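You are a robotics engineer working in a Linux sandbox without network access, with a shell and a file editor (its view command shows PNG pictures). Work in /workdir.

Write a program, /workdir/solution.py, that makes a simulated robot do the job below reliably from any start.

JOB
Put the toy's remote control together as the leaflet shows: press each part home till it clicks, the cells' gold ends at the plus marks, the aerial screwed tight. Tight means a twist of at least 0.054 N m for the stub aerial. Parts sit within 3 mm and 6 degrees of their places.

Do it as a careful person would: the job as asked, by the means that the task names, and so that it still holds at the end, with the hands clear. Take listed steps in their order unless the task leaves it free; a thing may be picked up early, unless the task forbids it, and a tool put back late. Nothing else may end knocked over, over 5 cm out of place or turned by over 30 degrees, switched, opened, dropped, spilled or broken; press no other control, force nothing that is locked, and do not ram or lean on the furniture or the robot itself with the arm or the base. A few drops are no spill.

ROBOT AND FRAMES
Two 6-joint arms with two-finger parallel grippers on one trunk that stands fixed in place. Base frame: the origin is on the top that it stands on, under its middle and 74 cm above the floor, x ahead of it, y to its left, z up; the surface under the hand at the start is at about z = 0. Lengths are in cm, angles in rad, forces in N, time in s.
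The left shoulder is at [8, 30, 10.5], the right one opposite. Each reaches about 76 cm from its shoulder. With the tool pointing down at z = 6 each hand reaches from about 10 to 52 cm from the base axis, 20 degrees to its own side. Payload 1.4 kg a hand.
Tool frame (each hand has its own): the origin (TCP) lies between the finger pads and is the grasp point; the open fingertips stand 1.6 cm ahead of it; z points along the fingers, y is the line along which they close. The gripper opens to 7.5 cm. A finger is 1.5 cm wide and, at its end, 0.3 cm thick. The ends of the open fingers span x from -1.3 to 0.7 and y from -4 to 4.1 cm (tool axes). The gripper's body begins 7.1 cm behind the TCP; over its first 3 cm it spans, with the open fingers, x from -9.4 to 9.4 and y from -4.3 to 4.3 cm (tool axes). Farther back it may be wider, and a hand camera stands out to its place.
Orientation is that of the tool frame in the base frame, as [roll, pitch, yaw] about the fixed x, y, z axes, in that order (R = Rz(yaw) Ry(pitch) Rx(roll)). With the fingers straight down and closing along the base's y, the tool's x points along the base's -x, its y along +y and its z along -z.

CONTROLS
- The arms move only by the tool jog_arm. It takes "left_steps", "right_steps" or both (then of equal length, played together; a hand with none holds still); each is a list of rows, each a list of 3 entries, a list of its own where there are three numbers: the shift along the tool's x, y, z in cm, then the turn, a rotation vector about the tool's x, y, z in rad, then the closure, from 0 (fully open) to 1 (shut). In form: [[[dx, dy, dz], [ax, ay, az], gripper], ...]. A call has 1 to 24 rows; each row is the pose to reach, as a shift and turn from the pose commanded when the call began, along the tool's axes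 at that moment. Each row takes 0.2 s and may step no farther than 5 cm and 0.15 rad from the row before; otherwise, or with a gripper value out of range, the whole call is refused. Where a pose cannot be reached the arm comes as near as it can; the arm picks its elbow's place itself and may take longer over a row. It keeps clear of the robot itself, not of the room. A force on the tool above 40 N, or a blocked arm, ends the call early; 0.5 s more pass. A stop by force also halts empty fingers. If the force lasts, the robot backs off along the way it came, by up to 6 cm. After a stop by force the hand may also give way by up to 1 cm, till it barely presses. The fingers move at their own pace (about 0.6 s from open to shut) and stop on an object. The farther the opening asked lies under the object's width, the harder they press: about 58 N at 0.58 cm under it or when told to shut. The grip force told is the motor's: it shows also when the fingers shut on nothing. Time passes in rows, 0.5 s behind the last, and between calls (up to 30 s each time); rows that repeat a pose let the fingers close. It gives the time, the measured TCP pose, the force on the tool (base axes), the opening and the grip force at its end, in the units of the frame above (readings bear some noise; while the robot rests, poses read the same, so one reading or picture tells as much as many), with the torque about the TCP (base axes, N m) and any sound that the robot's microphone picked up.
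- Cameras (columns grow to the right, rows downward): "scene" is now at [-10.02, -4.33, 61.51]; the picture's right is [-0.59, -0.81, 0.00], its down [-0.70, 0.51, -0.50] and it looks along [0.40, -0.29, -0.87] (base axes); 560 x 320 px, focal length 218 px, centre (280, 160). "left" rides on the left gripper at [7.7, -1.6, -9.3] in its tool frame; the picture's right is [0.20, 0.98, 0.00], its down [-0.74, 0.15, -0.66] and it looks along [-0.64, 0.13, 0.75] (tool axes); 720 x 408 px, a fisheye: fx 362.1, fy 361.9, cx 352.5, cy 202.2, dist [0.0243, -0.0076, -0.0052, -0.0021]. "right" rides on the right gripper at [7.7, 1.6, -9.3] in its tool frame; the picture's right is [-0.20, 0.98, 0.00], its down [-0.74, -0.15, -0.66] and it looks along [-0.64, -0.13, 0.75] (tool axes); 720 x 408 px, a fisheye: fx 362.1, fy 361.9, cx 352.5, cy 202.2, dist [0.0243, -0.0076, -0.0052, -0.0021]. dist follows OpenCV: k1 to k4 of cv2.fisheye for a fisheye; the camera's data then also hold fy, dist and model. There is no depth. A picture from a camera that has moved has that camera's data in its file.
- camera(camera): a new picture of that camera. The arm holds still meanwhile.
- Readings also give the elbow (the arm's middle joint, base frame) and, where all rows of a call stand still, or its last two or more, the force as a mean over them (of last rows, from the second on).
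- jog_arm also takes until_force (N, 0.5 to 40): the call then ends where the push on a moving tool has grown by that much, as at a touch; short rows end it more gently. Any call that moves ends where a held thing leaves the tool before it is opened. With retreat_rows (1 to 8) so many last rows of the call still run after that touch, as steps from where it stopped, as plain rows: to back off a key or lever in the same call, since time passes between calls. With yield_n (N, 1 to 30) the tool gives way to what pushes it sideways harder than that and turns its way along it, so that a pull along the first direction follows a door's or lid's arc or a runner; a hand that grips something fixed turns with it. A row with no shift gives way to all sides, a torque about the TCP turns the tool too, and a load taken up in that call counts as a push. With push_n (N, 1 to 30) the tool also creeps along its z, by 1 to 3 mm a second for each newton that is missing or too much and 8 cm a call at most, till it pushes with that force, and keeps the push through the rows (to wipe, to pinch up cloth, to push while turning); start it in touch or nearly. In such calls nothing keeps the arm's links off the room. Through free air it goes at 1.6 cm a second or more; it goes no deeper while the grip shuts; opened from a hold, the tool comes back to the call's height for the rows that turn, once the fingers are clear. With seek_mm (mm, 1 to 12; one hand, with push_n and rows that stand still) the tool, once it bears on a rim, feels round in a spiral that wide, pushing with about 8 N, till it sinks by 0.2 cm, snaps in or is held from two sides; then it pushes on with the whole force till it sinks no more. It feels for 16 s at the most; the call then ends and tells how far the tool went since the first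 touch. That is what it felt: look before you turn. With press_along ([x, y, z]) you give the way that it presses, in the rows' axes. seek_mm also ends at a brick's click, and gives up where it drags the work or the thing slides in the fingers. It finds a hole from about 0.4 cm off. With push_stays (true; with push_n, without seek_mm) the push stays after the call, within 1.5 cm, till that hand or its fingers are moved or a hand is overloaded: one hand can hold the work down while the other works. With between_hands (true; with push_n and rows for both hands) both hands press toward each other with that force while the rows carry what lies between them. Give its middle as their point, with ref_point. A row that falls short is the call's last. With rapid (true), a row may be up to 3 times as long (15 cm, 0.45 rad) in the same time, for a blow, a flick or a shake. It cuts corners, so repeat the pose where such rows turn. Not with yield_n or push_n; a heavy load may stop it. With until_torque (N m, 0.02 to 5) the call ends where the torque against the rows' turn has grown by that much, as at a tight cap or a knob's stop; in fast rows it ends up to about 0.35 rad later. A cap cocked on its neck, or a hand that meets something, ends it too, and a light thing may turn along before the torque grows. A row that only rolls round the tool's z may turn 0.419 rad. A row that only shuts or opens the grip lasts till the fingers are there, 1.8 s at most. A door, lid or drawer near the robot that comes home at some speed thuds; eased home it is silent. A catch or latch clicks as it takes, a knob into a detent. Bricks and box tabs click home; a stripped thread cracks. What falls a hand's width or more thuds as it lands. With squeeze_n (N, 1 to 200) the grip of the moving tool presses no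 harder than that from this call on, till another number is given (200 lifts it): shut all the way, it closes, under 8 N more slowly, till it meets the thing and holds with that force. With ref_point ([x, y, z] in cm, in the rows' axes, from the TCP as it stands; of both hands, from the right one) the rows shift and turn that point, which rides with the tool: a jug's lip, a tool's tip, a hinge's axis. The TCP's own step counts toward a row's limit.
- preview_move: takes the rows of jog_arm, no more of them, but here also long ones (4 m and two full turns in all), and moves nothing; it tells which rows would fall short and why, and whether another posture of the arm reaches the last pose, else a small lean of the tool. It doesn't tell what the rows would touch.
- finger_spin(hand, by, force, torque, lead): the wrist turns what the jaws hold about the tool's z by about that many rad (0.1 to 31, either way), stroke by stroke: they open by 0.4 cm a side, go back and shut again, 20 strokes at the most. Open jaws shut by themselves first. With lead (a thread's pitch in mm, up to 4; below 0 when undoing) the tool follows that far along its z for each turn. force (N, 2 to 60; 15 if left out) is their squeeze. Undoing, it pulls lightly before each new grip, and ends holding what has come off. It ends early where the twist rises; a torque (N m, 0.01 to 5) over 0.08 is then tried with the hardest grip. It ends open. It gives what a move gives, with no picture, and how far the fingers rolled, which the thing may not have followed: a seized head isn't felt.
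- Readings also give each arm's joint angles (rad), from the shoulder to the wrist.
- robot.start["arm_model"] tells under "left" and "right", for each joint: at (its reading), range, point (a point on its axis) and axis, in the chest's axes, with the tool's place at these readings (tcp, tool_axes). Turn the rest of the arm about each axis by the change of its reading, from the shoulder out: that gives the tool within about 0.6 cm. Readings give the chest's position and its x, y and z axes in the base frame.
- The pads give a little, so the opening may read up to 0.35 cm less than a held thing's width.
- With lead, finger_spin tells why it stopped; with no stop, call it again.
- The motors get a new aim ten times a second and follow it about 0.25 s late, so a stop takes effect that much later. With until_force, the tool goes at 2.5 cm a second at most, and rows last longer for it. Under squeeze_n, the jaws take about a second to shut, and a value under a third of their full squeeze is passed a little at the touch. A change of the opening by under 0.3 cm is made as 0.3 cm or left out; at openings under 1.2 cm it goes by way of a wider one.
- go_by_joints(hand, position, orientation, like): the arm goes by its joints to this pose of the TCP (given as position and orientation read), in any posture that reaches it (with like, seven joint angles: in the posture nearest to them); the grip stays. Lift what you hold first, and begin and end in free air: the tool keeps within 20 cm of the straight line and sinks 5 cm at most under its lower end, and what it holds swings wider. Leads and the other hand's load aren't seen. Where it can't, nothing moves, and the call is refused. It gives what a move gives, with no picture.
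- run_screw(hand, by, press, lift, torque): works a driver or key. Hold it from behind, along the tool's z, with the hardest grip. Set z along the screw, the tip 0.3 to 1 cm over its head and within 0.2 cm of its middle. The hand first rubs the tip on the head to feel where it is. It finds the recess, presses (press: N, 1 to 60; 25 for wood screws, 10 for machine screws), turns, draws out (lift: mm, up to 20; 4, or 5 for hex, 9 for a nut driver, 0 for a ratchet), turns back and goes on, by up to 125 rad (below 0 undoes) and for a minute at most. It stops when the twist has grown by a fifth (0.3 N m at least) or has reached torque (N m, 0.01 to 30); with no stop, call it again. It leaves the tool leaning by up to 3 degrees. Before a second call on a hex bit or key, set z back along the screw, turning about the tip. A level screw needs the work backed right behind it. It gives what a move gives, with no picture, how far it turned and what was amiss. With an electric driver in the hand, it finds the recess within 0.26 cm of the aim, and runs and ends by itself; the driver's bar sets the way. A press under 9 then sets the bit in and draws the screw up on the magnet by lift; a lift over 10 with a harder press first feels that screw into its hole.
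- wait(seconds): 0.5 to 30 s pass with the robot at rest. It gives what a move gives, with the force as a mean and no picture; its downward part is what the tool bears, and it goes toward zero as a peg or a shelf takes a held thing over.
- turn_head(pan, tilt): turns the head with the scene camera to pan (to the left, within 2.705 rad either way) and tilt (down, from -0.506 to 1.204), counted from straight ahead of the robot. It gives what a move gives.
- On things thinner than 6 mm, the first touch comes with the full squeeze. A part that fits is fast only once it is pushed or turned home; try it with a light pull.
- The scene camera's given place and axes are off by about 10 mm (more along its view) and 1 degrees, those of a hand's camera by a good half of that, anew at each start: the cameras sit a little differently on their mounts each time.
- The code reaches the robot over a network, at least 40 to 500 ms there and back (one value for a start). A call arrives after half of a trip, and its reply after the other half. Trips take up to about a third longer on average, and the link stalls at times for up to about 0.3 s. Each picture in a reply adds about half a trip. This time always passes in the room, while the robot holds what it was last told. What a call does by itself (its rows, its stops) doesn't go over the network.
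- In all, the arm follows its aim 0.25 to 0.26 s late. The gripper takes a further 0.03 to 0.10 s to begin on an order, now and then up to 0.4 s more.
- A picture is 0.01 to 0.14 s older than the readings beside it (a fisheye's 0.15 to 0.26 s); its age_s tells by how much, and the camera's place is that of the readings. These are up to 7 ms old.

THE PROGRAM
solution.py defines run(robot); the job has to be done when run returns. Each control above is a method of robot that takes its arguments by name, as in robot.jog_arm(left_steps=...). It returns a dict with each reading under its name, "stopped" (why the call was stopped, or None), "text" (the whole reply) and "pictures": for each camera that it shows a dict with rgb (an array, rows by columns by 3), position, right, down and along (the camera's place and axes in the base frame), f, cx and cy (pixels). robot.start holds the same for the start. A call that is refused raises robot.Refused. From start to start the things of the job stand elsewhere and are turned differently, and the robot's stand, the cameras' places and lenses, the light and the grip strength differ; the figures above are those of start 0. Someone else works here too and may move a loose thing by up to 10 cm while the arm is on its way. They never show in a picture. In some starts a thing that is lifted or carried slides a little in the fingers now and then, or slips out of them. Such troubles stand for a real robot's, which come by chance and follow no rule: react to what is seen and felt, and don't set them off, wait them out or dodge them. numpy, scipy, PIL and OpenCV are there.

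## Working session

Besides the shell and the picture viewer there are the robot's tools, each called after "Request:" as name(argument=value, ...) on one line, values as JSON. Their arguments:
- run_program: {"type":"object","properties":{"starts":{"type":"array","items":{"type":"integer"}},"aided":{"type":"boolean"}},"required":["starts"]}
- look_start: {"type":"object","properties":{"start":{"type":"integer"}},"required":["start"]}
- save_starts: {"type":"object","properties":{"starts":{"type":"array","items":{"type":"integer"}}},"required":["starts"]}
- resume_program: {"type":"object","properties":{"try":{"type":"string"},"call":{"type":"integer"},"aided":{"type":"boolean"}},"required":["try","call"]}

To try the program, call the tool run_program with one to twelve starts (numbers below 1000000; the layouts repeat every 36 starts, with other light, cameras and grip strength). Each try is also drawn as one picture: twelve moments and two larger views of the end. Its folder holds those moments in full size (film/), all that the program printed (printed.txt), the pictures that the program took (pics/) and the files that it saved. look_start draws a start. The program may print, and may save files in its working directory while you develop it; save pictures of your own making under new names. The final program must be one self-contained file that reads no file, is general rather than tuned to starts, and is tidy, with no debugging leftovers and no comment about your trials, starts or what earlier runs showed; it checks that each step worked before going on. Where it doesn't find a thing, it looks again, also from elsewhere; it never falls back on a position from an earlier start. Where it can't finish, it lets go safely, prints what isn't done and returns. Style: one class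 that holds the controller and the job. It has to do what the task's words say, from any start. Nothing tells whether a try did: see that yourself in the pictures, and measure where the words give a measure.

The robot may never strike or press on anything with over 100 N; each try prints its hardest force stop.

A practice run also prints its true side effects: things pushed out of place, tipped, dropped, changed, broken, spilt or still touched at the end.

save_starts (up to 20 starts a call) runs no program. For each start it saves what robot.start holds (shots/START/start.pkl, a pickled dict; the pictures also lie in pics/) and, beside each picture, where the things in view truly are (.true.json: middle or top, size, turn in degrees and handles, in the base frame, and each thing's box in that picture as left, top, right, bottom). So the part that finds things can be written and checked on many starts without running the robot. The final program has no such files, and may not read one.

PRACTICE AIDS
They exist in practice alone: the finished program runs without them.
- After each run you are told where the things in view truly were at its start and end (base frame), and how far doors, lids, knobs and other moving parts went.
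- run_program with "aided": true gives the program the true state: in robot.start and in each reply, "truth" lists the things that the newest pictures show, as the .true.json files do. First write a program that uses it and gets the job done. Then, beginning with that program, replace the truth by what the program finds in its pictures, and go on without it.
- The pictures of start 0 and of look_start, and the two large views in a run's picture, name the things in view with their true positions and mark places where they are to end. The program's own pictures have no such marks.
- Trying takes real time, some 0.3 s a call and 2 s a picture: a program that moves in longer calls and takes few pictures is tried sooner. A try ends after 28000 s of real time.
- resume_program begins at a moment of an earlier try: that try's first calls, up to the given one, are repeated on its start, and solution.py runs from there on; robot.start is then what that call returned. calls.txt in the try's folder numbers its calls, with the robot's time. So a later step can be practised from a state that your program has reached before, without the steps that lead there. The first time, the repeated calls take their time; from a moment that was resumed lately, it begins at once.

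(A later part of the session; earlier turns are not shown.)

```bash
cd /workdir && cat src/h_handle.py
```

```text
    # ------------------------------------------------------------ picking and placing

    def look_at(self, arm, thing, **view):
        tool = self.vantage(arm, carry(thing.pose, (0, 0, 0.5)), **view)
        if tool is None:
            return None
        self.travel(arm, tool)
        return self.locate(self.snap(arm), thing, 3.0, 0.3, anywhere=True)

    def touch(self, arm, force=2.5, rows=6):
        """Creeps straight down till the tool bears with that force."""
        self.jog(arm, [np.zeros(6)] * rows, push_n=force, press_along=(-self.tool(arm)[2, :3]).tolist())

    def bear(self, arm, start, end, turn=0.0):
        """Takes the downward force at the fingertips from start to end, and turns them clockwise about the upright.

        Each joint is aimed as far beyond its place as the force will bend it, so that the push stays straight.
        """
        tool = self.tool(arm)
        tips = pose(carry(tool, (0.05, 0, TIP)))
        shares = np.r_[np.linspace(0, 1, max(5, int(turn / 0.125) + 2)), 1, 1]
        joints = backward(arm, np.array([tips @ flat(0, 0, 0, -turn * share) @ inverse(tips) @ tool for share in shares]))
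        joints -= [(start + share * (end - start)) * jacobian(arm, posture, tips[:3, 3])[2] / STIFFNESS
                   for share, posture in zip(shares, joints)]
        poses = forward(arm, joints - arm.bias)
        return not self.jog(arm, [offset(poses[0], row) for row in poses[1:]])["stopped"]

    def press(self, arm, forces):
        """Presses on what the tool touches, harder and harder till something clicks, and eases off again."""
        clicks, load = self.clicks, 0
        for force in forces:
            load = force if self.bear(arm, load, force) else 0
            if self.clicks > clicks or not load:
                break
        self.bear(arm, load, 0)
        return self.clicks > clicks

    def lowest_tip(self, arm):
        corners = [(x, side * (self.opening(arm) / 2 + 0.15), TIP) for x in (-0.3, 0.7) for side in (1, -1)]
        return carry(self.tool(arm), corners)[:, 2].min()

    def sight(self, arm, thing, floor=None):
        """Finds a thing anew from where the hand is, keeping the turn that the plan counts on."""
        before = thing.pose
        if self.locate(self.snap(arm, floor), thing, anywhere=True) is None:
            raise RuntimeError(f"the {thing.name} is not where it was")
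        turn = yaw_of(thing.pose) - yaw_of(before)
        period = thing.kind.period
        self.put(thing, thing.pose @ flat(0, 0, 0, (wrap(turn, period) if period else 0) - turn))

    def pick(self, thing, plan):
        arm, hold = plan.arm, plan.hold
        self.set_opening(arm, plan.opening)
        self.travel(arm, shifted(thing.pose @ plan.approach, thing.kind.lift * EZ))
        for height in (2.2, 0.2 if hold.feels else 0.0):
            self.sight(arm, thing)
            self.move(arm, shifted(thing.pose @ plan.approach, height * EZ), within=0.15)
        if hold.feels:
            self.touch(arm)
            self.sight(arm, thing, self.lowest_tip(arm) - hold.ground)
            self.move(arm, thing.pose @ plan.approach, within=0.15)
        self.grip(arm, GRIP)
        in_tool = inverse(self.tool(arm)) @ thing.pose
        self.trace("hold", offset(inverse(hold.tool), in_tool))
        if abs(self.opening(arm) - hold.width + 0.1) > 0.35:
            raise RuntimeError(f"the grip on the {thing.name} failed")
        ideal = inverse(hold.tool)
        slip = np.r_[(in_tool - ideal)[:3, 3], rotvec(in_tool[:3, :3] @ ideal[:3, :3].T)] * (1, 0, 1, 0, 1, 0)
        arm.held, thing.holder, thing.group = thing, arm.hand, None
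        thing.in_tool = thing.anchor = pose(ideal[:3, 3] + slip[:3], rotation(slip[3:]) @ ideal[:3, :3])
        self.rise(arm, 4.5)

    def set_down(self, arm, goal):
        """Sets the part in the fingers on the table."""
        tool = goal @ inverse(arm.held.in_tool)
        self.travel(arm, shifted(tool, 4.5 * EZ))
        self.move(arm, shifted(tool, 0.7 * EZ))
        self.touch(arm)
        self.let_go(arm, 1.2)
        self.rise(arm, 4.5)

    def check_held(self, shot, carried):
        """Measures how the part sits in the fingers; one that has been carried may have slid."""
        part = shot.arm.held
        result = self.measure_held(shot)
        if result.merit < 1.2 and (carried or part.kind.high[0] > 2):
            wider = self.measure_held(shot, True)
            if wider.merit > result.merit + 0.15:
                result, part.anchor = wider, shot.arm.mount @ wider.pose
        part.in_tool = shot.arm.mount @ result.pose

    def compare(self, arm, seat, carried=False):
        """How far the part in the fingers is from a pose in the case's frame, by one picture of both."""
        shot = self.snap(arm)
        if self.locate(shot, self.case, anywhere=True) is None:
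            raise RuntimeError("the case is not where it was")
        self.check_held(shot, carried)
        miss = offset(self.case.pose @ seat, self.tool(arm) @ arm.held.in_tool)
        self.trace("miss", miss)
        return miss

    def stroke(self, arm, goal, lift=1.6):
        """Lifts the tool and lowers it to the goal. The joints' friction acts alike in every stroke, so it cancels."""
        start = self.tool(arm)
        top = pose((*goal[:2, 3], max(goal[2, 3] + lift, start[2, 3])), goal[:3, :3])
        raised = pose((*start[:2, 3], top[2, 3]), start[:3, :3])
        poses = np.vstack([[start], glide(start, raised, 2), glide(raised, top, 3), glide(top, goal, 6), [goal]])
        joints = backward(arm, poses)
        if leeway(arm, joints).min() < -0.01:
            raise RuntimeError("a pose is out of reach")
        poses = forward(arm, joints - arm.bias)
        self.jog(arm, [offset(poses[0], row) for row in poses[1:]])

    def steer(self, arm, seat, tolerance, tries, moves):
        """Brings the part in the fingers to a pose in the case's frame."""
        for _ in range(tries):
            moves(arm, self.case.pose @ seat @ inverse(arm.held.in_tool))
            miss = self.compare(arm, seat, True)
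            if np.hypot(miss[0], abs(miss[1]) + arm.held.kind.high[0] * abs(miss[5])) < tolerance:
                return

    def learn_depth(self, arm, excess):
        """The part bore on something that much earlier than expected: it lies farther along the line of sight."""
        part = arm.held
        sight = part.in_tool[:3, 3] - arm.mount[:3, 3]
        part.in_tool = part.anchor = shifted(part.in_tool, sight * excess / -(self.tool(arm)[2, :3] @ sight))

    def height(self, arm, seat):
        """How far the part in the fingers is above its seat, by the last picture and the readings since."""
        return offset(self.case.pose @ seat, self.tool(arm) @ arm.held.in_tool)[2]

    def insert(self, arm, place, seat):
        """Taps the part on its place till it sinks onto its pins, and presses it till it clicks."""
        part = arm.held
        self.travel(arm, shifted(self.case.pose @ seat @ inverse(part.in_tool), max(4.5, place.rim + 3) * EZ))
        self.compare(arm, seat, True)
        self.steer(arm, shifted(seat, (place.rim + 1.4) * EZ), 0.5, 3, self.move)
        self.steer(arm, shifted(seat, (place.rim + 0.35) * EZ), 0.12, 3, self.stroke)
        spots = lattice(np.eye(3), (0.4, 0.4, 0), (16, 16, 0))
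        odds = (1 + (spots ** 2).sum(1) / 0.15 ** 2) ** -2.5
        level = place.rim - 0.2
        for _ in range(TAPS):
            aim = spots[(np.exp(-((spots[:, None] - spots) ** 2).sum(2) / 0.1 ** 2) @ odds).argmax()]
            self.stroke(arm, self.case.pose @ seat @ pose(aim + level * EZ) @ inverse(part.in_tool))
            self.touch(arm, 3.5)
            miss = self.compare(arm, seat)
            level = miss[2]
            if level < place.entered or np.linalg.norm(miss[:2] - aim[:2]) < 0.1:
                if self.press(arm, [8]) or self.height(arm, seat) < place.entered and (
                        not place.clicks or self.press(arm, PUSHES)):
                    return True
                level = self.compare(arm, seat)[2]
            odds *= 1 - 0.75 * np.exp(-(((spots[:, :2] - miss[:2]) ** 2).sum(1) / 0.11 ** 2) ** 2)
            if part.kind.high[0] < 2:
                excess = np.clip(0.7 * (level - place.rim), -0.2, 0.3)
                self.learn_depth(arm, excess)
                level -= excess
        return False

    def let_go(self, arm, extra=0.7):
        part = arm.held
        self.put(part, self.tool(arm) @ part.in_tool)
        opening = min(self.opening(arm) + extra, 7.5)
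        for _ in range(3):
            if not self.set_opening(arm, opening)["stopped"] and self.opening(arm) > opening - 0.3:
                break
        arm.held = part.holder = part.group = None

    # ------------------------------------------------------------ the aerial's thread

    def on_stud(self, yaw):
        """The tool with its fingertips around the aerial's foot; at yaw 0 they flare away from the knob beside it."""
        return self.case.pose @ flat(STUD, BOARD_ROW) @ grasp(0, 3.4, yaw)

    def sweep(self, arm):
        """The first and the last yaw of the longest clockwise stroke that the arm can make on the aerial."""
        yaws = np.arange(1.8, -1.9, -0.2)
        costs = self.awkwardness(arm, np.array([self.on_stud(yaw) for yaw in yaws]), 2.0, self.remote(), 1.5)
        spans = [(a, b) for a in range(len(yaws)) for b in range(a, min(a + 13, len(yaws))) if (costs[a:b + 1] < 1.3).all()]
        a, b = max(spans, key=lambda span: span[1] - span[0] - 0.01 * abs(yaws[span[0]] + yaws[span[1]]), default=(0, 0))
        return yaws[a], yaws[b]

    def regrip(self, arm, yaw):
        self.set_opening(arm, 2.0)
        self.move(arm, shifted(self.tool(arm), 1.2 * EZ), within=1)
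        self.move(arm, shifted(self.on_stud(yaw), 1.2 * EZ), within=0.3)
        self.sight(arm, self.case)
        self.move(arm, self.on_stud(yaw), within=0.15)
        self.grip(arm, GRIP)
        if abs(self.opening(arm) - 1.28) > 0.25:
            raise RuntimeError("the fingers missed the aerial")

    def twist(self, arm):
        return np.mean([self.call("wait", seconds=0.5)[arm.hand + "_torque"][2] for _ in range(8)])

    def screw(self, arm):
        """Turns the aerial down its thread till it is tight, and gives the twist that it took.

        The hand bears down meanwhile, which keeps the case from turning along. The twist is counted
        from what is read while the thread runs free.
        """
        free, left = [], THREAD - 0.7
        while left > 0.05:
            first, last = self.sweep(arm)
            turn, before = min(max(first - last, 0.4), left), yaw_of(self.case.pose)
            self.bear(arm, 0, 10)
            self.bear(arm, 10, 10, turn)
            free.append(self.twist(arm))
            self.bear(arm, 10, 0)
            self.regrip(arm, self.sweep(arm)[0])
            left = left - turn if wrap(before - yaw_of(self.case.pose)) < 0.5 * turn + 0.1 else 0
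        self.trace("free", np.round(free, 3))
        most, before = 0, yaw_of(self.case.pose)
        for _ in range(16):
            self.bear(arm, 0, 19)
            for _ in range(4):
                self.bear(arm, 19, 19, 0.12)
                most = max(most, self.twist(arm) - np.median(free))
                self.trace("twist", round(most, 3))
                if most > 1.5 * TIGHT:
                    break
            self.bear(arm, 19, 0)
            if most > 1.5 * TIGHT or most > 1.2 * TIGHT and wrap(before - yaw_of(self.case.pose)) > 0.3:
                break
            self.regrip(arm, self.sweep(arm)[0])
        return most
```

```bash
cd /workdir && cat dev/devcls.py dev/xlib.py dev/x10.py dev/x11.py dev/replay.py dev/t_reach.py dev/lg.sh dev/show.py
```

```text
import pickle, time, traceback, os
np.set_printoptions(suppress=True, linewidth=200, precision=2)
TN = {'remote control case': 'case', 'parts rest': 'rest', 'circuit board': 'board', 'lever switch': 'lying switch', 'horn button': 'button', 'radio module': 'module',
      'face cover': 'face cover', 'lever knob': 'knob', 'stub aerial': 'aerial', 'battery cell': 'cell', 'battery cover': 'battery cover'}
LOG = open('log.txt', 'w')
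def log(*a):
    print(*a, file=LOG); LOG.flush()
def fmt(T): return np.r_[T[:3, 3], np.degrees(Rotation.from_matrix(T[:3, :3]).as_euler('xyz'))].round(2).tolist()
def tw(o): return f'{o[:3].round(2).tolist()} {np.degrees(o[3:]).round(1).tolist()}'
class Dev(Assembler):
    n = 0; calls = 0; truth = []
    def call(self, control, **a):
        r = super().call(control, **a); self.calls += 1
        if control == 'camera':
            self.picture = r['pictures'][a['camera']]; self.truth = r.get('truth', [])
        else:
            extra = [l for l in r['text'].split('\n') if not l.startswith(('t:', 'stops so far', 'left_', 'right_', 'chest', 'head', 'left joints', 'right joints'))]
            if extra or r['stopped']: log('   !!', self.calls, r['stopped'], extra)
        return r
    def grip(self, arm, force):
        r = super().grip(arm, force); log('   grip', f'c{self.calls}', self.opening(arm), r[arm.hand + '_gripper_force'], r[arm.hand + '_ft_force']); return r
    def snap(self, arm, floor=None):
        shot = super().snap(arm, floor); shot.n = self.n; shot.truth = self.truth
        pickle.dump(dict(picture=self.picture, truth=self.truth, reading={k: v for k, v in self.reading.items() if k not in ('pictures', 'arm_model')}, hand=arm.hand, arms=self.arms, things=self.things, call=self.calls), open(f'snap{self.n:03d}.pkl', 'wb'))
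        self.n += 1
        return shot
    def locate(self, shot, thing, *a, **k):
        r = super().locate(shot, thing, *a, **k)
        log(f' loc {shot.n} c{self.calls} {shot.arm.hand[0]} {thing.name}', None if r is None else f'q{r.quality:.2f} s{r.score:.2f} n{r.count} {fmt(thing.pose)}')
        if r is not None and shot.floor is not None:
            loose = fit([(shot, thing.kind.solids, [])], r.pose, belief(r.pose, [3, 3, 3, .01, .01, .5]), (2.5, 1.5, 1.5))
            log(f'   floor {shot.floor:.2f} size-based z {(shot.camera @ loose.pose)[2, 3] - shot.floor:.2f} dist {np.linalg.norm(r.pose[:3, 3]):.1f}')
        if r is not None: pickle.dump((thing.name, self.solids(thing), r.pose), open(f'fit{shot.n:03d}.pkl', 'ab'))
        return r
    def measure_held(self, shot, *a, **k):
        r = super().measure_held(shot, *a, **k); p = shot.arm.held
        log(f' held {shot.n} {p.name} {a} q{r.quality:.2f} s{r.score:.2f} n{r.count} d', tw(np.kron(np.eye(2), p.in_tool[:3, :3]) @ offset(p.in_tool, shot.arm.mount @ r.pose)), 'open', self.opening(shot.arm))
        pickle.dump((p.name, self.solids(p), r.pose), open(f'fit{shot.n:03d}.pkl', 'ab'))
        return r
    def truth_rel(self, name):
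        c = [t for t in self.truth if t['name'] == 'remote control case']
        if not c: return None
        C = inverse(flat(*c[0]['centre'][:2], 0, np.radians(c[0]['yaw'])))
        out = [(carry(C, t['centre']).round(2).tolist(), t['foot_top_z'], round(float(wrap(t['yaw'] - c[0]['yaw'], 360))), t['tilt']) for t in self.truth if TN.get(t['name'], '').endswith(name)]
        return [o for o in out if np.linalg.norm(o[0][:2]) < 8]
    def truth_survey(self, things):
        for t in things:
            n = TN.get(t['name'])
            if t['name'] == 'remote control leaflet':
                self.room.append((flat(*t['centre'][:2], 0, np.radians(t['yaw'])), (-21, -9.6, 0), (21, 9.6, 6))); self.room.append((flat(*t['centre'][:2], 0, np.radians(t['yaw'])), (-21, -6, 0), (21, 6, 27)))
            if n is None: continue
            th = new_thing(n, {'board': 1.5, 'aerial': 0.6, 'cell': t['centre'][2]}.get(n, 0.0)); th.pose = flat(*t['centre'][:2], th.height, np.radians(t['yaw']))
            self.things.append(th)
        self.case = self.get('case')
    def get(self, name, k=0): return [t for t in self.things if t.name == name][k]
    def trace(self, what, value): log('  ', what, tw(value) if np.shape(value) == (6,) else value)
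    def begin(self):
        for h, arm in self.arms.items(): log('cam', self.calibrate_camera(arm, self.robot.start['pictures'][h]))
        seen = {(t['name'], tuple(t['centre'])): t for t in self.robot.start['truth']}
        self.truth_survey(list(seen.values()))
    def tune(self, arm, thing):
        for heading, lean, dist in ((0, (0, .1), 20), (1.3, (.3, .3), 19), (-1.3, (-.3, -.1), 19), (0, (0, .5), 24), (0, (0, -0.1), 16)):
            self.look_at(arm, thing, distance=dist, heading=heading, lean=lean); log('   bias', np.degrees(arm.bias).round(1))
    def state(self, arm, tag):
        r = self.reading; h = arm.hand
        rel = inverse(self.case.pose) @ self.tool(arm) @ arm.held.in_tool if arm.held else inverse(self.case.pose) @ self.tool(arm) @ pose((0, 0, TIP))
        log('  ', tag, f'c{self.calls}', *np.round(fmt(rel), 2), 'F', *r[h + '_ft_force'], 'o', r[h + '_opening'])
    def compare(self, arm, seat, *a):
        m = super().compare(arm, seat, *a)
        if getattr(self, 'pressed', -9) == self.calls - 1: self.state(arm, 'TAP'); log('      truth', self.truth_rel(arm.held.name), 'case', fmt(self.case.pose))
        return m
    def regrip(self, arm, yaw):
        super().regrip(arm, yaw); log('regrip', self.truth_rel('aerial'), fmt(self.case.pose))
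    def checkpoint(self):
        self.call('wait', seconds=0.5)
        ts = [Rec(**{k: v for k, v in vars(t).items() if k != 'kind'}) for t in self.things]
        arms = {h: Rec(**dict(vars(a), held=None if a.held is None else [t is a.held for t in self.things].index(True))) for h, a in self.arms.items()}
        st = {k: v for k, v in vars(self).items() if k not in ('robot', 'things', 'case', 'arms', 'picture', 'truth', 'reading')}
        st.update(things=ts, arms=arms, reading={k: v for k, v in self.reading.items() if k not in ('pictures', 'arm_model')})
        pickle.dump(st, open(f'state{self.calls}.pkl', 'wb')); log('CHECKPOINT', self.calls)
    def touch(self, arm, *a, **k):
        r = super().touch(arm, *a, **k); self.pressed = self.calls; self.state(arm, f'touch'); return r
    def press(self, arm, *a, **k):
        self.pressing = True; r = super().press(arm, *a, **k); self.pressing = False; self.pressed = self.calls; return r
    pressing = False; clicks = 0
    def jog(self, arm, *a, **k):
        r = super().jog(arm, *a, **k)
        if self.pressing: self.state(arm, 'press')
        return r
STATE = None
def make(robot):
    if STATE is None:
        d = Dev(robot); return d, True
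    import base64, zlib
    d = Dev.__new__(Dev); vars(d).update(min([pickle.loads(zlib.decompress(base64.b64decode(s))) for s in STATE], key=lambda s: sum(np.abs(np.subtract(s['reading'][h + '_position'], robot.start[h + '_position'])).sum() for h in HANDS) if 'left_position' in robot.start else 0)); d.robot = robot
    for t in d.things: t.kind = KINDS[t.name]
    for a in d.arms.values(): a.held = None if a.held is None else d.things[a.held]
    d.case = d.get('case'); return d, False
def variants(th, seat):
    p = th.kind.period or PI / 6
    return [seat @ flat(0, 0, 0, a) for a in np.arange(0, 2 * PI - .01, p)]
def nearest(d, th): return min(d.arms.values(), key=lambda a: np.linalg.norm(a.points[0, :2] - th.pose[:2, 3]))
def stand(d, th):
    th.seen = False; d.look_at(nearest(d, th), th)
    goals = [(flat(*th.pose[:2, 3], 0, yaw), e) for yaw in ROUND for e in (0.37, 0.55)]
    poses = [up @ pose((0, -1, 0), e * EX) @ pose((0, 1, 0)) @ inverse(LYING) for up, e in goals]
    p = d.plan(th, poses, [])
    log('stand plan', p and (p.arm.hand, p.cost, goals[p.goal][1]))
    d.pick(th, p); d.set_down(p.arm, poses[p.goal])
    th.name, th.kind, th.pose = 'switch', KINDS['switch'], goals[p.goal][0]
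def insert(d, pl):
    name = pl.name; log('=====', name)
    if name == 'switch':
        th = d.get('lying switch'); stand(d, th)
    else: th = [t for t in d.things if t.name == name and t.seated is None][0]
    d.look_at(nearest(d, th), th)
    seats = variants(th, pl.pose); skip = [d.case] + [t for t in d.things if t.seated is not None]
    p = d.plan(th, [d.case.pose @ s for s in seats], skip, ways=None if pl.free else np.outer((1, -1), d.case.pose[:3, 1]))
    if p is None: log('no plan'); return
    arm = p.arm; seat = seats[p.goal]; log('plan', arm.hand, fmt(p.hold.tool), p.cost, p.opening)
    d.pick(th, p); d.checkpoint()
    if not d.insert(arm, pl, seat): raise RuntimeError('no snap')
    d.let_go(arm); d.rise(arm, 4.5)
    th.seated = seat; d.put(d.case, d.case.pose); shot = d.snap(arm); d.locate(shot, d.case); log('truth', d.truth_rel(name)); d.checkpoint()

def reseat(d):
    for t in d.things:
        if t.seated is not None:
            pl = min([p for p in PLACES if p.name == t.name], key=lambda p: np.linalg.norm(p.pose[:2, 3] - t.seated[:2, 3]), default=None)
            if pl: t.seated[:3, 3] = pl.pose[:3, 3]
def variants(th, seat):
    p = th.kind.period or PI / 6
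    return [seat @ flat(0, 0, 0, a) for a in np.arange(0, 2 * PI - .01, p)]
def nearest(d, th): return min(d.arms.values(), key=lambda a: np.linalg.norm(a.points[0, :2] - th.pose[:2, 3]))
def stand(d, th):
    th.seen = False; d.look_at(nearest(d, th), th)
    goals = [(flat(*th.pose[:2, 3], 0, yaw), e) for yaw in ROUND for e in (0.37, 0.55)]
    poses = [up @ pose((0, -1, 0), e * EX) @ pose((0, 1, 0)) @ inverse(LYING) for up, e in goals]
    p = d.plan(th, poses, [])
    log('stand plan', p and (p.arm.hand, p.cost, goals[p.goal][1]))
    d.pick(th, p); d.set_down(p.arm, poses[p.goal])
    th.name, th.kind, th.pose = 'switch', KINDS['switch'], goals[p.goal][0]
def insert(d, pl):
    name = pl.name; log('=====', name)
    if name == 'switch':
        th = d.get('lying switch'); stand(d, th)
    else: th = [t for t in d.things if t.name == name and t.seated is None][0]
    d.look_at(nearest(d, th), th)
    seats = variants(th, pl.pose); skip = [d.case] + [t for t in d.things if t.seated is not None]
    p = d.plan(th, [d.case.pose @ s for s in seats], skip, ways=None if pl.free else np.outer((1, -1), d.case.pose[:3, 1]))
    if p is None: log('no plan'); return
    arm = p.arm; seat = seats[p.goal]; log('plan', arm.hand, fmt(p.hold.tool), p.cost, p.opening)
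    d.pick(th, p); d.checkpoint()
    if not d.insert(arm, pl, seat): raise RuntimeError('no snap')
    d.let_go(arm); d.rise(arm, 4.5)
    th.seated = seat; d.put(d.case, d.case.pose); shot = d.snap(arm); d.locate(shot, d.case); log('truth', d.truth_rel(name)); d.checkpoint()

def reseat(d):
    for t in d.things:
        if t.seated is not None:
            pl = min([p for p in PLACES if p.name == t.name], key=lambda p: np.linalg.norm(p.pose[:2, 3] - t.seated[:2, 3]), default=None)
            if pl: t.seated[:3, 3] = pl.pose[:3, 3]

def run(robot):
    d, fresh = make(robot)
    try:
        for x in (2.81, -2.81):
            th = [t for t in d.things if t.name == 'cell' and t.seated is None][0]
            seat = flat(x, CELL_ROW, 1.36); tilted = seat @ pose(turn=0.15 * EX)
            p = d.plan(th, [d.case.pose @ tilted], [t for t in d.remote() if t.name != 'aerial'])
            if p is None: log('no plan'); continue
            arm = p.arm; log('plan', arm.hand, fmt(p.hold.tool), p.cost, p.opening)
            d.pick(th, p); th.in_tool = th.anchor = th.in_tool @ inverse(tilted) @ seat; d.checkpoint()
            d.travel(arm, shifted(d.case.pose @ seat @ inverse(th.in_tool), 4.5 * EZ)); d.compare(arm, seat, True)
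            d.steer(arm, shifted(seat, 2.6 * EZ), 0.3, 3, d.move)
            d.steer(arm, shifted(seat, 1.6 * EZ), 0.12, 3, d.stroke)
            d.stroke(arm, d.case.pose @ seat @ pose(0.9 * EZ) @ inverse(th.in_tool)); d.touch(arm, 3.5); d.compare(arm, seat)
            log('press', d.press(arm, (6, 10, 14, 18, 22))); d.compare(arm, seat)
            d.let_go(arm, 0.4); d.rise(arm, 4.5); th.seated = seat; d.put(d.case, d.case.pose); d.sight(arm, d.case); log('truth', d.truth_rel('cell')); d.checkpoint()
    except Exception: log(traceback.format_exc())


def run(robot):
    d, fresh = make(robot)
    arm = d.arms['left']; out = []
    start = tool_of(robot.start, 'left')
    for bearing in (0, -0.8):
      for roll in (0, 0.8, 1.57, 2.0, -0.8, -1.57):
        for lean in (0, -0.3):
            rs = [20, 16, 14, 13, 12, 11, 10, 9, 8]
            poses = [flat(*arm.points[0, :2], 0, bearing) @ pose((r, 0, 0.3), rotation(-lean * EY) @ rotation(roll * EZ) @ DOWN) @ pose((0, 0, -TIP)) for r in rs]
            rows = [offset(start, p) for p in poses]
            try: r = robot.preview_move(left_steps=[[[float(v) for v in w[:3]], [float(v) for v in w[3:]], 0.6] for w in rows])
            except robot.Refused as e: r = dict(text=str(e))
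            j = backward(arm, np.array(poses))
            log(bearing, roll, lean, leeway(arm, j).round(2), d.clearance(arm, j, 3.0, partner=False)[0].round(1), '\n    ', r['text'][:600])
exec(open('/workdir/dev/lib.py').read())
for _f in [''.join(open(f).read() for f in sorted(glob.glob('/workdir/src/[e-y]_*.py')))]: exec(compile(_f,'cls','exec'))
def fmt(T): return np.r_[T[:3, 3], np.degrees(Rotation.from_matrix(T[:3, :3]).as_euler('xyz'))].round(2).tolist()
def load(run,i):
    D=pickle.load(open(f'/workdir/runs/{run}/snap{i:03d}.pkl','rb'))
    a=Assembler.__new__(Assembler); a.arms=D['arms']; a.things=D['things']; a.reading=D['reading']; a.sightings=[]; a.groups=1000
    for t in a.things: t.kind=KINDS[t.name]
    a.case=[t for t in a.things if t.name=='case'][0]
    a.call=lambda *x,**k:dict(pictures={D['hand']:D['picture']})
    shot=a.snap(a.arms[D['hand']]); a.D=D
    a.get=lambda n,k=0:[t for t in a.things if t.name==n][k]
    return a,shot
def state(run,k):
    a=Assembler.__new__(Assembler); vars(a).update(pickle.load(open(f'/workdir/runs/{run}/state{k}.pkl','rb')))
    for t in a.things: t.kind=KINDS[t.name]
    for m in a.arms.values(): m.held=None if m.held is None else a.things[m.held]
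    a.get=lambda n,k=0:[t for t in a.things if t.name==n][k]
    a.case=a.get('case'); return a
import os
TN = {'remote control case': 'case', 'parts rest': 'rest', 'circuit board': 'board', 'lever switch': 'lying switch', 'horn button': 'button', 'radio module': 'module',
      'face cover': 'face cover', 'lever knob': 'knob', 'stub aerial': 'aerial', 'battery cell': 'cell', 'battery cover': 'battery cover'}
def layout(s):
    f='/workdir/dev/layouts.json'
    if os.path.exists(f): return json.load(open(f))[s%36]
    seen={}
    for c in ['scene','right','left']:
        for t in json.load(open(f'/workdir/shots/{s}/pics/000_{c}.true.json'))['things']: seen[(t['name'],tuple(t['centre']))]=t
    return list(seen.values())
def world(s):
    a=Assembler(Rec(start=pickle.load(open(f'/workdir/shots/{s}/start.pkl','rb'))))
    for t in layout(s):
        n=TN.get(t['name'])
        if t['name']=='remote control leaflet':
            T=flat(*t['centre'][:2],0,np.radians(t['yaw'])); a.room+=[(T,(-21,-9.6,0),(21,9.6,6)),(T,(-21,-6,0),(21,6,27))]
        if n is None: continue
        th=new_thing(n,{'board':1.5,'aerial':0.6,'cell':t['centre'][2]}.get(n,0.0)); th.pose=flat(*t['centre'][:2],th.height,np.radians(t['yaw'])); th.truth=t; a.things.append(th)
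    a.get=lambda n,k=0:[t for t in a.things if t.name==n][k]
    a.case=a.get('case'); return a
exec(open('/workdir/dev/replay.py').read())
ORDER=['case','board','lying switch','button','module','face cover','knob','aerial','cell','battery cover']
n=0
for s in range(36):
    d=world(s); n+=len(d.things)
    for name in ORDER:
        for th in [t for t in d.things if t.name==name]:
            skip=[t for t in d.things if t.name!='rest' and ORDER.index(t.name)<ORDER.index(name) and t.name!='case']
            keep=d.things; d.things=[t for t in keep if not any(t is k for k in skip) and not (t.name=='rest' and th.height>1.2 or t.name=='rest' and name=='aerial')]
            c=d.pick_options(th).costs.min(1)
            d.things=keep
            if min(c)>2.2: print(s,name,th.truth['centre'],th.truth['yaw'],th.truth['tilt'],np.round(c,1),'r',[round(float(np.linalg.norm(th.pose[:2,3]-a.points[0,:2])),1) for a in d.arms.values()])
print(n/36)
#!/bin/sh
# lg.sh run [extra grep -v pattern]
cat /workdir/runs/$1/log.txt | cut -c1-${3:-200} | grep -v "^    [a-zA-Z~ ]*[~^]\| loc .*q0.[6-9]\| held .*q0.[5-9]\|   miss\|   bias\|^cam ${2:+\|$2}"
# show.py run ids [scale] [crop|auto|full]
exec(open('/workdir/dev/lib.py').read())
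d=sys.argv[1]; sc=float(sys.argv[3]) if len(sys.argv)>3 else 1; mode=sys.argv[4] if len(sys.argv)>4 else '100,0,620,260'; ims=[]
for i in sys.argv[2].split(','):
    raw=i.endswith('r'); i=int(i.rstrip('r'))
    D=pickle.load(open(f'{d}/snap{i:03d}.pkl','rb')); arm=D['arms'][D['hand']]; shot=develop(D['picture'],arm.white,None); shot.hidden=paint(shot,finger_solids(D['reading'][D['hand']+'_opening']),inverse(arm.mount),0); F=[]
    try:
        f=open(f'{d}/fit{i:03d}.pkl','rb')
        while not raw: F.append(pickle.load(f))
    except (EOFError,FileNotFoundError): pass
    F=list({n:(n,s,T) for n,s,T in F}.values())
    items=[visible_edges(shot,s,T,[(b[1],b[2]) for b in F if b[0]!=n],0.12/sc).pixels for n,s,T in F]
    crop=None if mode=='auto' and items else [0,0,720,408] if mode in('full','auto') else [int(v) for v in mode.split(',')]
    ims.append(draw(D['picture']['rgb'],items[-1:] if crop is None else items,crop,sc,text=i))
cv2.imwrite('/workdir/pics/m.png',sheet(ims,1560))
```

```bash
cd /workdir && cat dev/x7.py dev/x2.py dev/mock.py; ls runs; ls runs/032_start61; ls pics | head -100
```

```text
def variants(th, seat):
    p = th.kind.period or PI / 6
    return [seat @ flat(0, 0, 0, a) for a in np.arange(0, 2 * PI - .01, p)]
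def nearest(d, th): return min(d.arms.values(), key=lambda a: np.linalg.norm(a.points[0, :2] - th.pose[:2, 3]))
def stand(d, th):
    th.seen = False; d.look_at(nearest(d, th), th)
    goals = [(flat(*th.pose[:2, 3], 0, yaw), e) for yaw in ROUND for e in (0.37, 0.55)]
    poses = [up @ pose((0, -1, 0), e * EX) @ pose((0, 1, 0)) @ inverse(LYING) for up, e in goals]
    p = d.plan(th, poses, [])
    log('stand plan', p and (p.arm.hand, p.cost, goals[p.goal][1]))
    d.pick(th, p); d.set_down(p.arm, poses[p.goal])
    th.name, th.kind, th.pose = 'switch', KINDS['switch'], goals[p.goal][0]
def insert(d, pl):
    name = pl.name; log('=====', name)
    if name == 'switch':
        th = d.get('lying switch'); stand(d, th)
    else: th = [t for t in d.things if t.name == name and t.seated is None][0]
    d.look_at(nearest(d, th), th)
    seats = variants(th, pl.pose); skip = [d.case] + [t for t in d.things if t.seated is not None]
    p = d.plan(th, [d.case.pose @ s for s in seats], skip, across=None if pl.free else d.case.pose[:3, 1])
    if p is None: log('no plan'); return
    arm = p.arm; seat = seats[p.goal]; log('plan', arm.hand, fmt(p.hold.tool), p.cost, p.opening)
    d.pick(th, p); d.checkpoint()
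    if not d.insert(arm, pl, seat): raise RuntimeError('no snap')
    d.let_go(arm); d.rise(arm, 4.5)
    th.seated = seat; d.put(d.case, d.case.pose); shot = d.snap(arm); d.locate(shot, d.case); log('truth', d.truth_rel(name)); d.checkpoint()

def reseat(d):
    for t in d.things:
        if t.seated is not None:
            pl = min([p for p in PLACES if p.name == t.name], key=lambda p: np.linalg.norm(p.pose[:2, 3] - t.seated[:2, 3]), default=None)
            if pl: t.seated[:3, 3] = pl.pose[:3, 3]

def run(robot):
    d, fresh = make(robot)
    try:
        reseat(d)
        th = d.get('aerial'); arm = d.arms['left']
        d.look_at(arm, th, distance=24)
        seats = variants(th, flat(STUD, BOARD_ROW, 2.65)); skip = [d.case] + [t for t in d.things if t.seated is not None]
        keep = GRASPS['aerial']; best = None
        for h in keep:
            for s in seats:
                if (s @ h.tool)[0, 0] < -0.9:
                    GRASPS['aerial'] = [h]; p = d.plan(th, [d.case.pose @ s], skip, [arm])
                    if p and (best is None or p.cost < best[0].cost): best = p, s
        p, seat = best; log('plan', fmt(p.hold.tool), p.cost, p.opening)
        d.pick(th, p); d.checkpoint()
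        d.travel(arm, shifted(d.case.pose @ seat @ inverse(th.in_tool), 4.5 * EZ)); d.compare(arm, seat, True)
        d.steer(arm, shifted(seat, 2.2 * EZ), 0.5, 3, d.move)
        d.steer(arm, shifted(seat, 1.1 * EZ), 0.12, 3, d.stroke)
        level = 0.5
        for k in range(3):
            d.stroke(arm, d.case.pose @ seat @ pose(level * EZ) @ inverse(th.in_tool)); d.touch(arm, 3.5)
            m = d.compare(arm, seat); level = m[2]
            if np.linalg.norm(m[:2]) < 0.07: break
        d.checkpoint()
        for by in (3, 6, 6, 6):
            r = d.call('finger_spin', hand='left', by=by, force=15, torque=0.07, lead=1.0)
            log('SPIN', r['t'], r['left_joint angles'], r['left_torque'], r['left_opening']); d.state(arm, 'spun'); d.snap(arm); log('truth', d.truth_rel('aerial'), [t for t in d.truth if 'case' in t['name']])
    except Exception: log(traceback.format_exc())
def variants(th, seat):
    p = th.kind.period or PI / 6
    return [seat @ flat(0, 0, 0, a) for a in np.arange(0, 2 * PI - .01, p)]
def nearest(d, th): return min(d.arms.values(), key=lambda a: np.linalg.norm(a.points[0, :2] - th.pose[:2, 3]))
def stand(d, th):
    th.seen = False; d.look_at(nearest(d, th), th)
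    goals = [(flat(*th.pose[:2, 3], 0, yaw), e) for yaw in ROUND for e in (0.37, 0.55)]
    poses = [up @ pose((0, -1, 0), e * EX) @ pose((0, 1, 0)) @ inverse(LYING) for up, e in goals]
    p = d.plan(th, poses, [])
    log('stand plan', p and (p.arm.hand, p.cost, goals[p.goal][1]))
    d.pick(th, p); d.set_down(p.arm, poses[p.goal])
    th.name, th.kind, th.pose = 'switch', KINDS['switch'], goals[p.goal][0]
def insert(d, pl):
    name = pl.name; log('=====', name)
    if name == 'switch':
        th = d.get('lying switch'); stand(d, th)
    else: th = [t for t in d.things if t.name == name and t.seated is None][0]
    d.look_at(nearest(d, th), th)
    seats = variants(th, pl.pose); skip = [d.case] + [t for t in d.things if t.seated is not None]
    p = d.plan(th, [d.case.pose @ s for s in seats], skip, across=None if pl.free else d.case.pose[:3, 1])
    if p is None: log('no plan'); return
    arm = p.arm; seat = seats[p.goal]; log('plan', arm.hand, fmt(p.hold.tool), p.cost, p.opening)
    d.pick(th, p); d.checkpoint()
    if not d.insert(arm, pl, seat): raise RuntimeError('no snap')
    d.let_go(arm); d.rise(arm, 4.5)
    th.seated = seat; d.put(d.case, d.case.pose); shot = d.snap(arm); d.locate(shot, d.case); log('truth', d.truth_rel(name)); d.checkpoint()
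def run(robot):
    d, fresh = make(robot)
    try:
        if fresh:
            d.begin()
            for arm in d.arms.values(): d.tune(arm, d.case)
        for pl in PLACES:
            if any(t.seated is not None and t.name == pl.name and np.linalg.norm(t.seated[:3, 3] - pl.pose[:3, 3]) < 0.5 for t in d.things): continue
            for k in range(2):
                try: insert(d, pl); break
                except RuntimeError as e:
                    log('ERR', e)
                    if 'slipped' not in str(e): raise
                    arm = [a for a in d.arms.values() if a.held][0]; th = arm.held; old = th.pose; d.let_go(arm, 4); th.pose = old; th.seen = False
                    if th.name == 'switch': raise
    except Exception: log(traceback.format_exc())
# local kinematic stand-in for the robot (no physics): mock.py start [program]
import sys,os,pickle,json,time
import numpy as np
os.makedirs('/tmp/mock',exist_ok=True)
START=int(sys.argv[1]); PROG=sys.argv[2] if len(sys.argv)>2 else '/workdir/solution.py'
wd=f'/tmp/mock/{START}'; os.system(f'rm -rf {wd}; mkdir -p {wd}'); os.chdir(wd)
exec(compile(open(PROG).read(),PROG,'exec'))
NAMES={'remote control case': 'case', 'parts rest': 'rest', 'circuit board': 'board', 'lever switch': 'lying switch', 'horn button': 'button', 'radio module': 'module','face cover': 'face cover', 'lever knob': 'knob', 'stub aerial': 'aerial', 'battery cell': 'cell', 'battery cover': 'battery cover'}
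def layout(s):
    f='/workdir/dev/layouts.json'
    if os.path.exists(f): return json.load(open(f))[s%36]
    seen={}
    for c in ['scene','right','left']:
        for t in json.load(open(f'/workdir/shots/{s}/pics/000_{c}.true.json'))['things']: seen[(t['name'],tuple(t['centre']))]=t
    return list(seen.values())
SEATZ={'board':1.17,'switch':1.33,'button':1.33,'module':1.33,'face cover':1.15,'knob':3.1,'aerial':3.0,'cell':1.36,'battery cover':1.15}
class Mock:
    class Refused(Exception): pass
    def __init__(s,n):
        st=pickle.load(open(f'/workdir/shots/{n}/start.pkl','rb')); s.st=st; s.t=0; s.truth=layout(n); s.n=0
        s.arms={h:arm_of(st['arm_model'][h],np.array(st['chest position'])) for h in HANDS}
        s.T={h:tool_of(st,h) for h in HANDS}; s.open={h:7.5 for h in HANDS}; s.held={h:None for h in HANDS}
        X,NOM=pickle.load(open('/workdir/dev/fing.pkl','rb'))[1:]
        s.mount={}
        for h in HANDS:
            a=Rec(hand=h); me=Rec(reading=st,opening=lambda a:7.5); Assembler.calibrate_camera(me,a,st['pictures'][h]); s.mount[h]=a.mount; setattr(s,'white'+h,a.white)
        s.obj=[]
        for t in s.truth:
            k=NAMES.get(t['name'])
            if k: s.obj.append(Rec(name=k,full=t['name'],on=None,T=flat(*t['centre'][:2],{'board':1.5,'aerial':.6,'cell':t['centre'][2]}.get(k,0),np.radians(t['yaw']))))
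        s.case=[o for o in s.obj if o.name=='case'][0]
        s.start=dict(st,truth=s.truth)
    def reply(s,**k):
        r=dict(stopped=None,text='t: 0',t=s.t)
        for h in HANDS:
            r.update({h+'_position':s.T[h][:3,3].round(2).tolist(),h+'_orientation':Rotation.from_matrix(s.T[h][:3,:3]).as_euler('xyz').round(3).tolist(),h+'_opening':round(s.open[h],2),h+'_ft_force':[0,0,0],h+'_torque':[0,0,0],h+'_gripper_force':0})
        r.update(k); return r
    def jog_arm(s,left_steps=None,right_steps=None,**k):
        out={}
        for h,rows in (('left',left_steps),('right',right_steps)):
            if not rows: continue
            if len(rows)>24: raise s.Refused('rows')
            T0=s.T[h]; prev=T0
            for d,a,g in rows:
                T=T0@pose(d,np.array(a,float)); o=offset(prev,T)
                if np.linalg.norm(o[:3])>5 or np.linalg.norm(o[3:])>(0.15 if np.linalg.norm(o[3:5])>1e-3 else 0.419) or not 0<=g<=1: raise s.Refused(f'step {o}')
                if leeway(s.arms[h],backward(s.arms[h],T))<-0.005: out['text']='out of reach'; break
                prev=s.T[h]=T; s.t+=.2
            if s.held[h]: s.held[h][0].T=T@s.held[h][1]; s.follow()
            want=7.5*(1-g)
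            if s.held[h] and want>s.open[h]+.05:
                o=s.held[h][0]; s.held[h]=None; s.release(o)
            if not s.held[h]:
                if want<s.open[h]:
                    for o in s.obj:
                        K=KINDS[o.name]; p=carry(inverse(o.T)@T,(0,0,1.4))
                        if o.name!='rest' and o.on is None and (p>K.low-.1).all() and (p<K.high+.1).all():
                            w=GRASPS[o.name][0].width
                            if want<w<s.open[h]+.1: s.held[h]=(o,inverse(T)@o.T); want=w-.1; break
                s.open[h]=want
            if not k and len(rows)==6 and rows[-1]==rows[-2]==rows[-3] and T[2,3]<T0[2,3]-1.5: out['text']='heard: snap'
            if k.get('push_n'):
                low=lambda S,T:carry(T,np.vstack([np.vstack([x.low,x.high]) for x in S]))[:,2].min()
                gap=low(finger_solids(s.open[h]),T)-.16; rel=carry(inverse(s.case.T)@T,(0,0,1.6)); over=abs(rel[0])<7.5 and abs(rel[1])<3.1
                if s.held[h]:
                    o=s.held[h][0]; gap=min(gap,low(KINDS[o.name].solids,o.T))
                    if over and o is not s.case: gap=o.T[2,3]-SEATZ.get(o.name,0); out['text']='heard: snap'*(k['push_n']>10)
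                elif any(o.name in('board','aerial') and o.on is None and np.linalg.norm(o.T[:2,3]-T[:2,3])<3 for o in s.obj): gap-=1.66 if T[2,3]>3.1 else .6
                elif over and s.open[h]<6: gap=min(gap-2.1,2); out['text']='heard: snap'*(k['push_n']>10)
                T=s.T[h]=shifted(T,-gap*EZ)
                if s.held[h]: s.held[h][0].T=T@s.held[h][1]; s.follow()
        return s.reply(**out)
    def follow(s):
        for o in s.obj:
            if o.on is not None: o.T=s.case.T@o.on
    def release(s,o):
        rel=inverse(s.case.T)@o.T
        if o.name=='lying switch' and abs(o.T[2,1])>.6: o.name='switch'; o.T=o.T@LYING; rel=inverse(s.case.T)@o.T
        if o is not s.case and abs(rel[0,3])<7.5 and abs(rel[1,3])<3.1: o.on=rel
        else: o.T=flat(*o.T[:2,3],.71*(o.name=='cell'),yaw_of(o.T)); s.follow()
    def wait(s,seconds): return s.reply()
    def camera(s,camera):
        if os.environ.get('BLIND'): return dict(stopped=None,text='',pictures={camera:None},truth=[])
        h=camera; p=dict(s.st['pictures'][h]); lens=lens_of(p); C=s.T[h]@s.mount[h]; V=inverse(C)
        rays=rays_of(lens,pixel_grid(lens).reshape(-1,2))
        sc=[(KINDS[o.name].solids+(mark_solids(2.81,1)+mark_solids(-2.81,1) if o.name=='case' else []),V@o.T) for o in s.obj if np.linalg.norm(o.T[:3,3]-C[:3,3])<40]+[(finger_solids(s.open[h]),inverse(s.mount[h]))]
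        d,tag,nr,b=cast(sc,rays); tone=np.array([[t[1:4] for t in TONES if t[0]==k][0] for k in range(9)])[tag]
        L=tone[:,0]+np.where(b>=0,0.35*((nr@C[:3,:3].T)@unit((.3,.2,1))-1),0); g=L-(tone[:,1]+tone[:,2])/3
        rgb=(np.exp(np.c_[g+tone[:,1],g,g+tone[:,2]])*getattr(s,'white'+h)-4).reshape(408,720,3)
        p['rgb']=np.clip(cv2.GaussianBlur(rgb,(0,0),.8)+np.random.randn(408,720,3),0,255).astype(np.uint8)
        return dict(stopped=None,text='',pictures={h:p},truth=[])
robot=Mock(START); t0=time.time(); run(robot); print('mock',START,'done in',round(time.time()-t0),'s; robot time',round(robot.t))
002_start1
004_start0
005_start0
006_start0
007_start23
008_start21
008_start25
008_start3
008_start32
008_start35
008_start6
009_start21
009_start3
010_start21
010_start3
010_start6
011_start21
011_start25
012_start21
012_start25
013_start25
014_start21
014_start25
015_start21
015_start25
016_start21
016_start25
016_start3
017_start21
017_start25
018_start21
019_start21
020_start21
020_start25
021_start25
022_start25
022_start61
023_start61
024_start25
025_start61
026_start61
027_start61
028_start61
029_start61
030_start61
031_start61
032_start61
033_start61
034_start25
calls.txt
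film
film.png
fit108.pkl
fit109.pkl
fit110.pkl
fit111.pkl
fit112.pkl
fit113.pkl
fit114.pkl
fit115.pkl
fit116.pkl
fit117.pkl
fit118.pkl
fit119.pkl
fit120.pkl
fit121.pkl
fit122.pkl
fit123.pkl
fit124.pkl
fit125.pkl
fit126.pkl
fit127.pkl
fit128.pkl
fit129.pkl
fit130.pkl
fit131.pkl
fit132.pkl
fit133.pkl
fit134.pkl
log.txt
pics
printed.txt
snap108.pkl
snap109.pkl
snap110.pkl
snap111.pkl
snap112.pkl
snap113.pkl
snap114.pkl
snap115.pkl
snap116.pkl
snap117.pkl
snap118.pkl
snap119.pkl
snap120.pkl
snap121.pkl
snap122.pkl
snap123.pkl
snap124.pkl
snap125.pkl
snap126.pkl
snap127.pkl
snap128.pkl
snap129.pkl
snap130.pkl
snap131.pkl
snap132.pkl
snap133.pkl
snap134.pkl
solution.py
state705.pkl
state722.pkl
layouts.png
leaf0.png
leaf1.png
leaf2.png
leaf3.png
m.png
m1.png
m2.png
p.png
ref_circuit-board.png
ref_lever-switch.png
```

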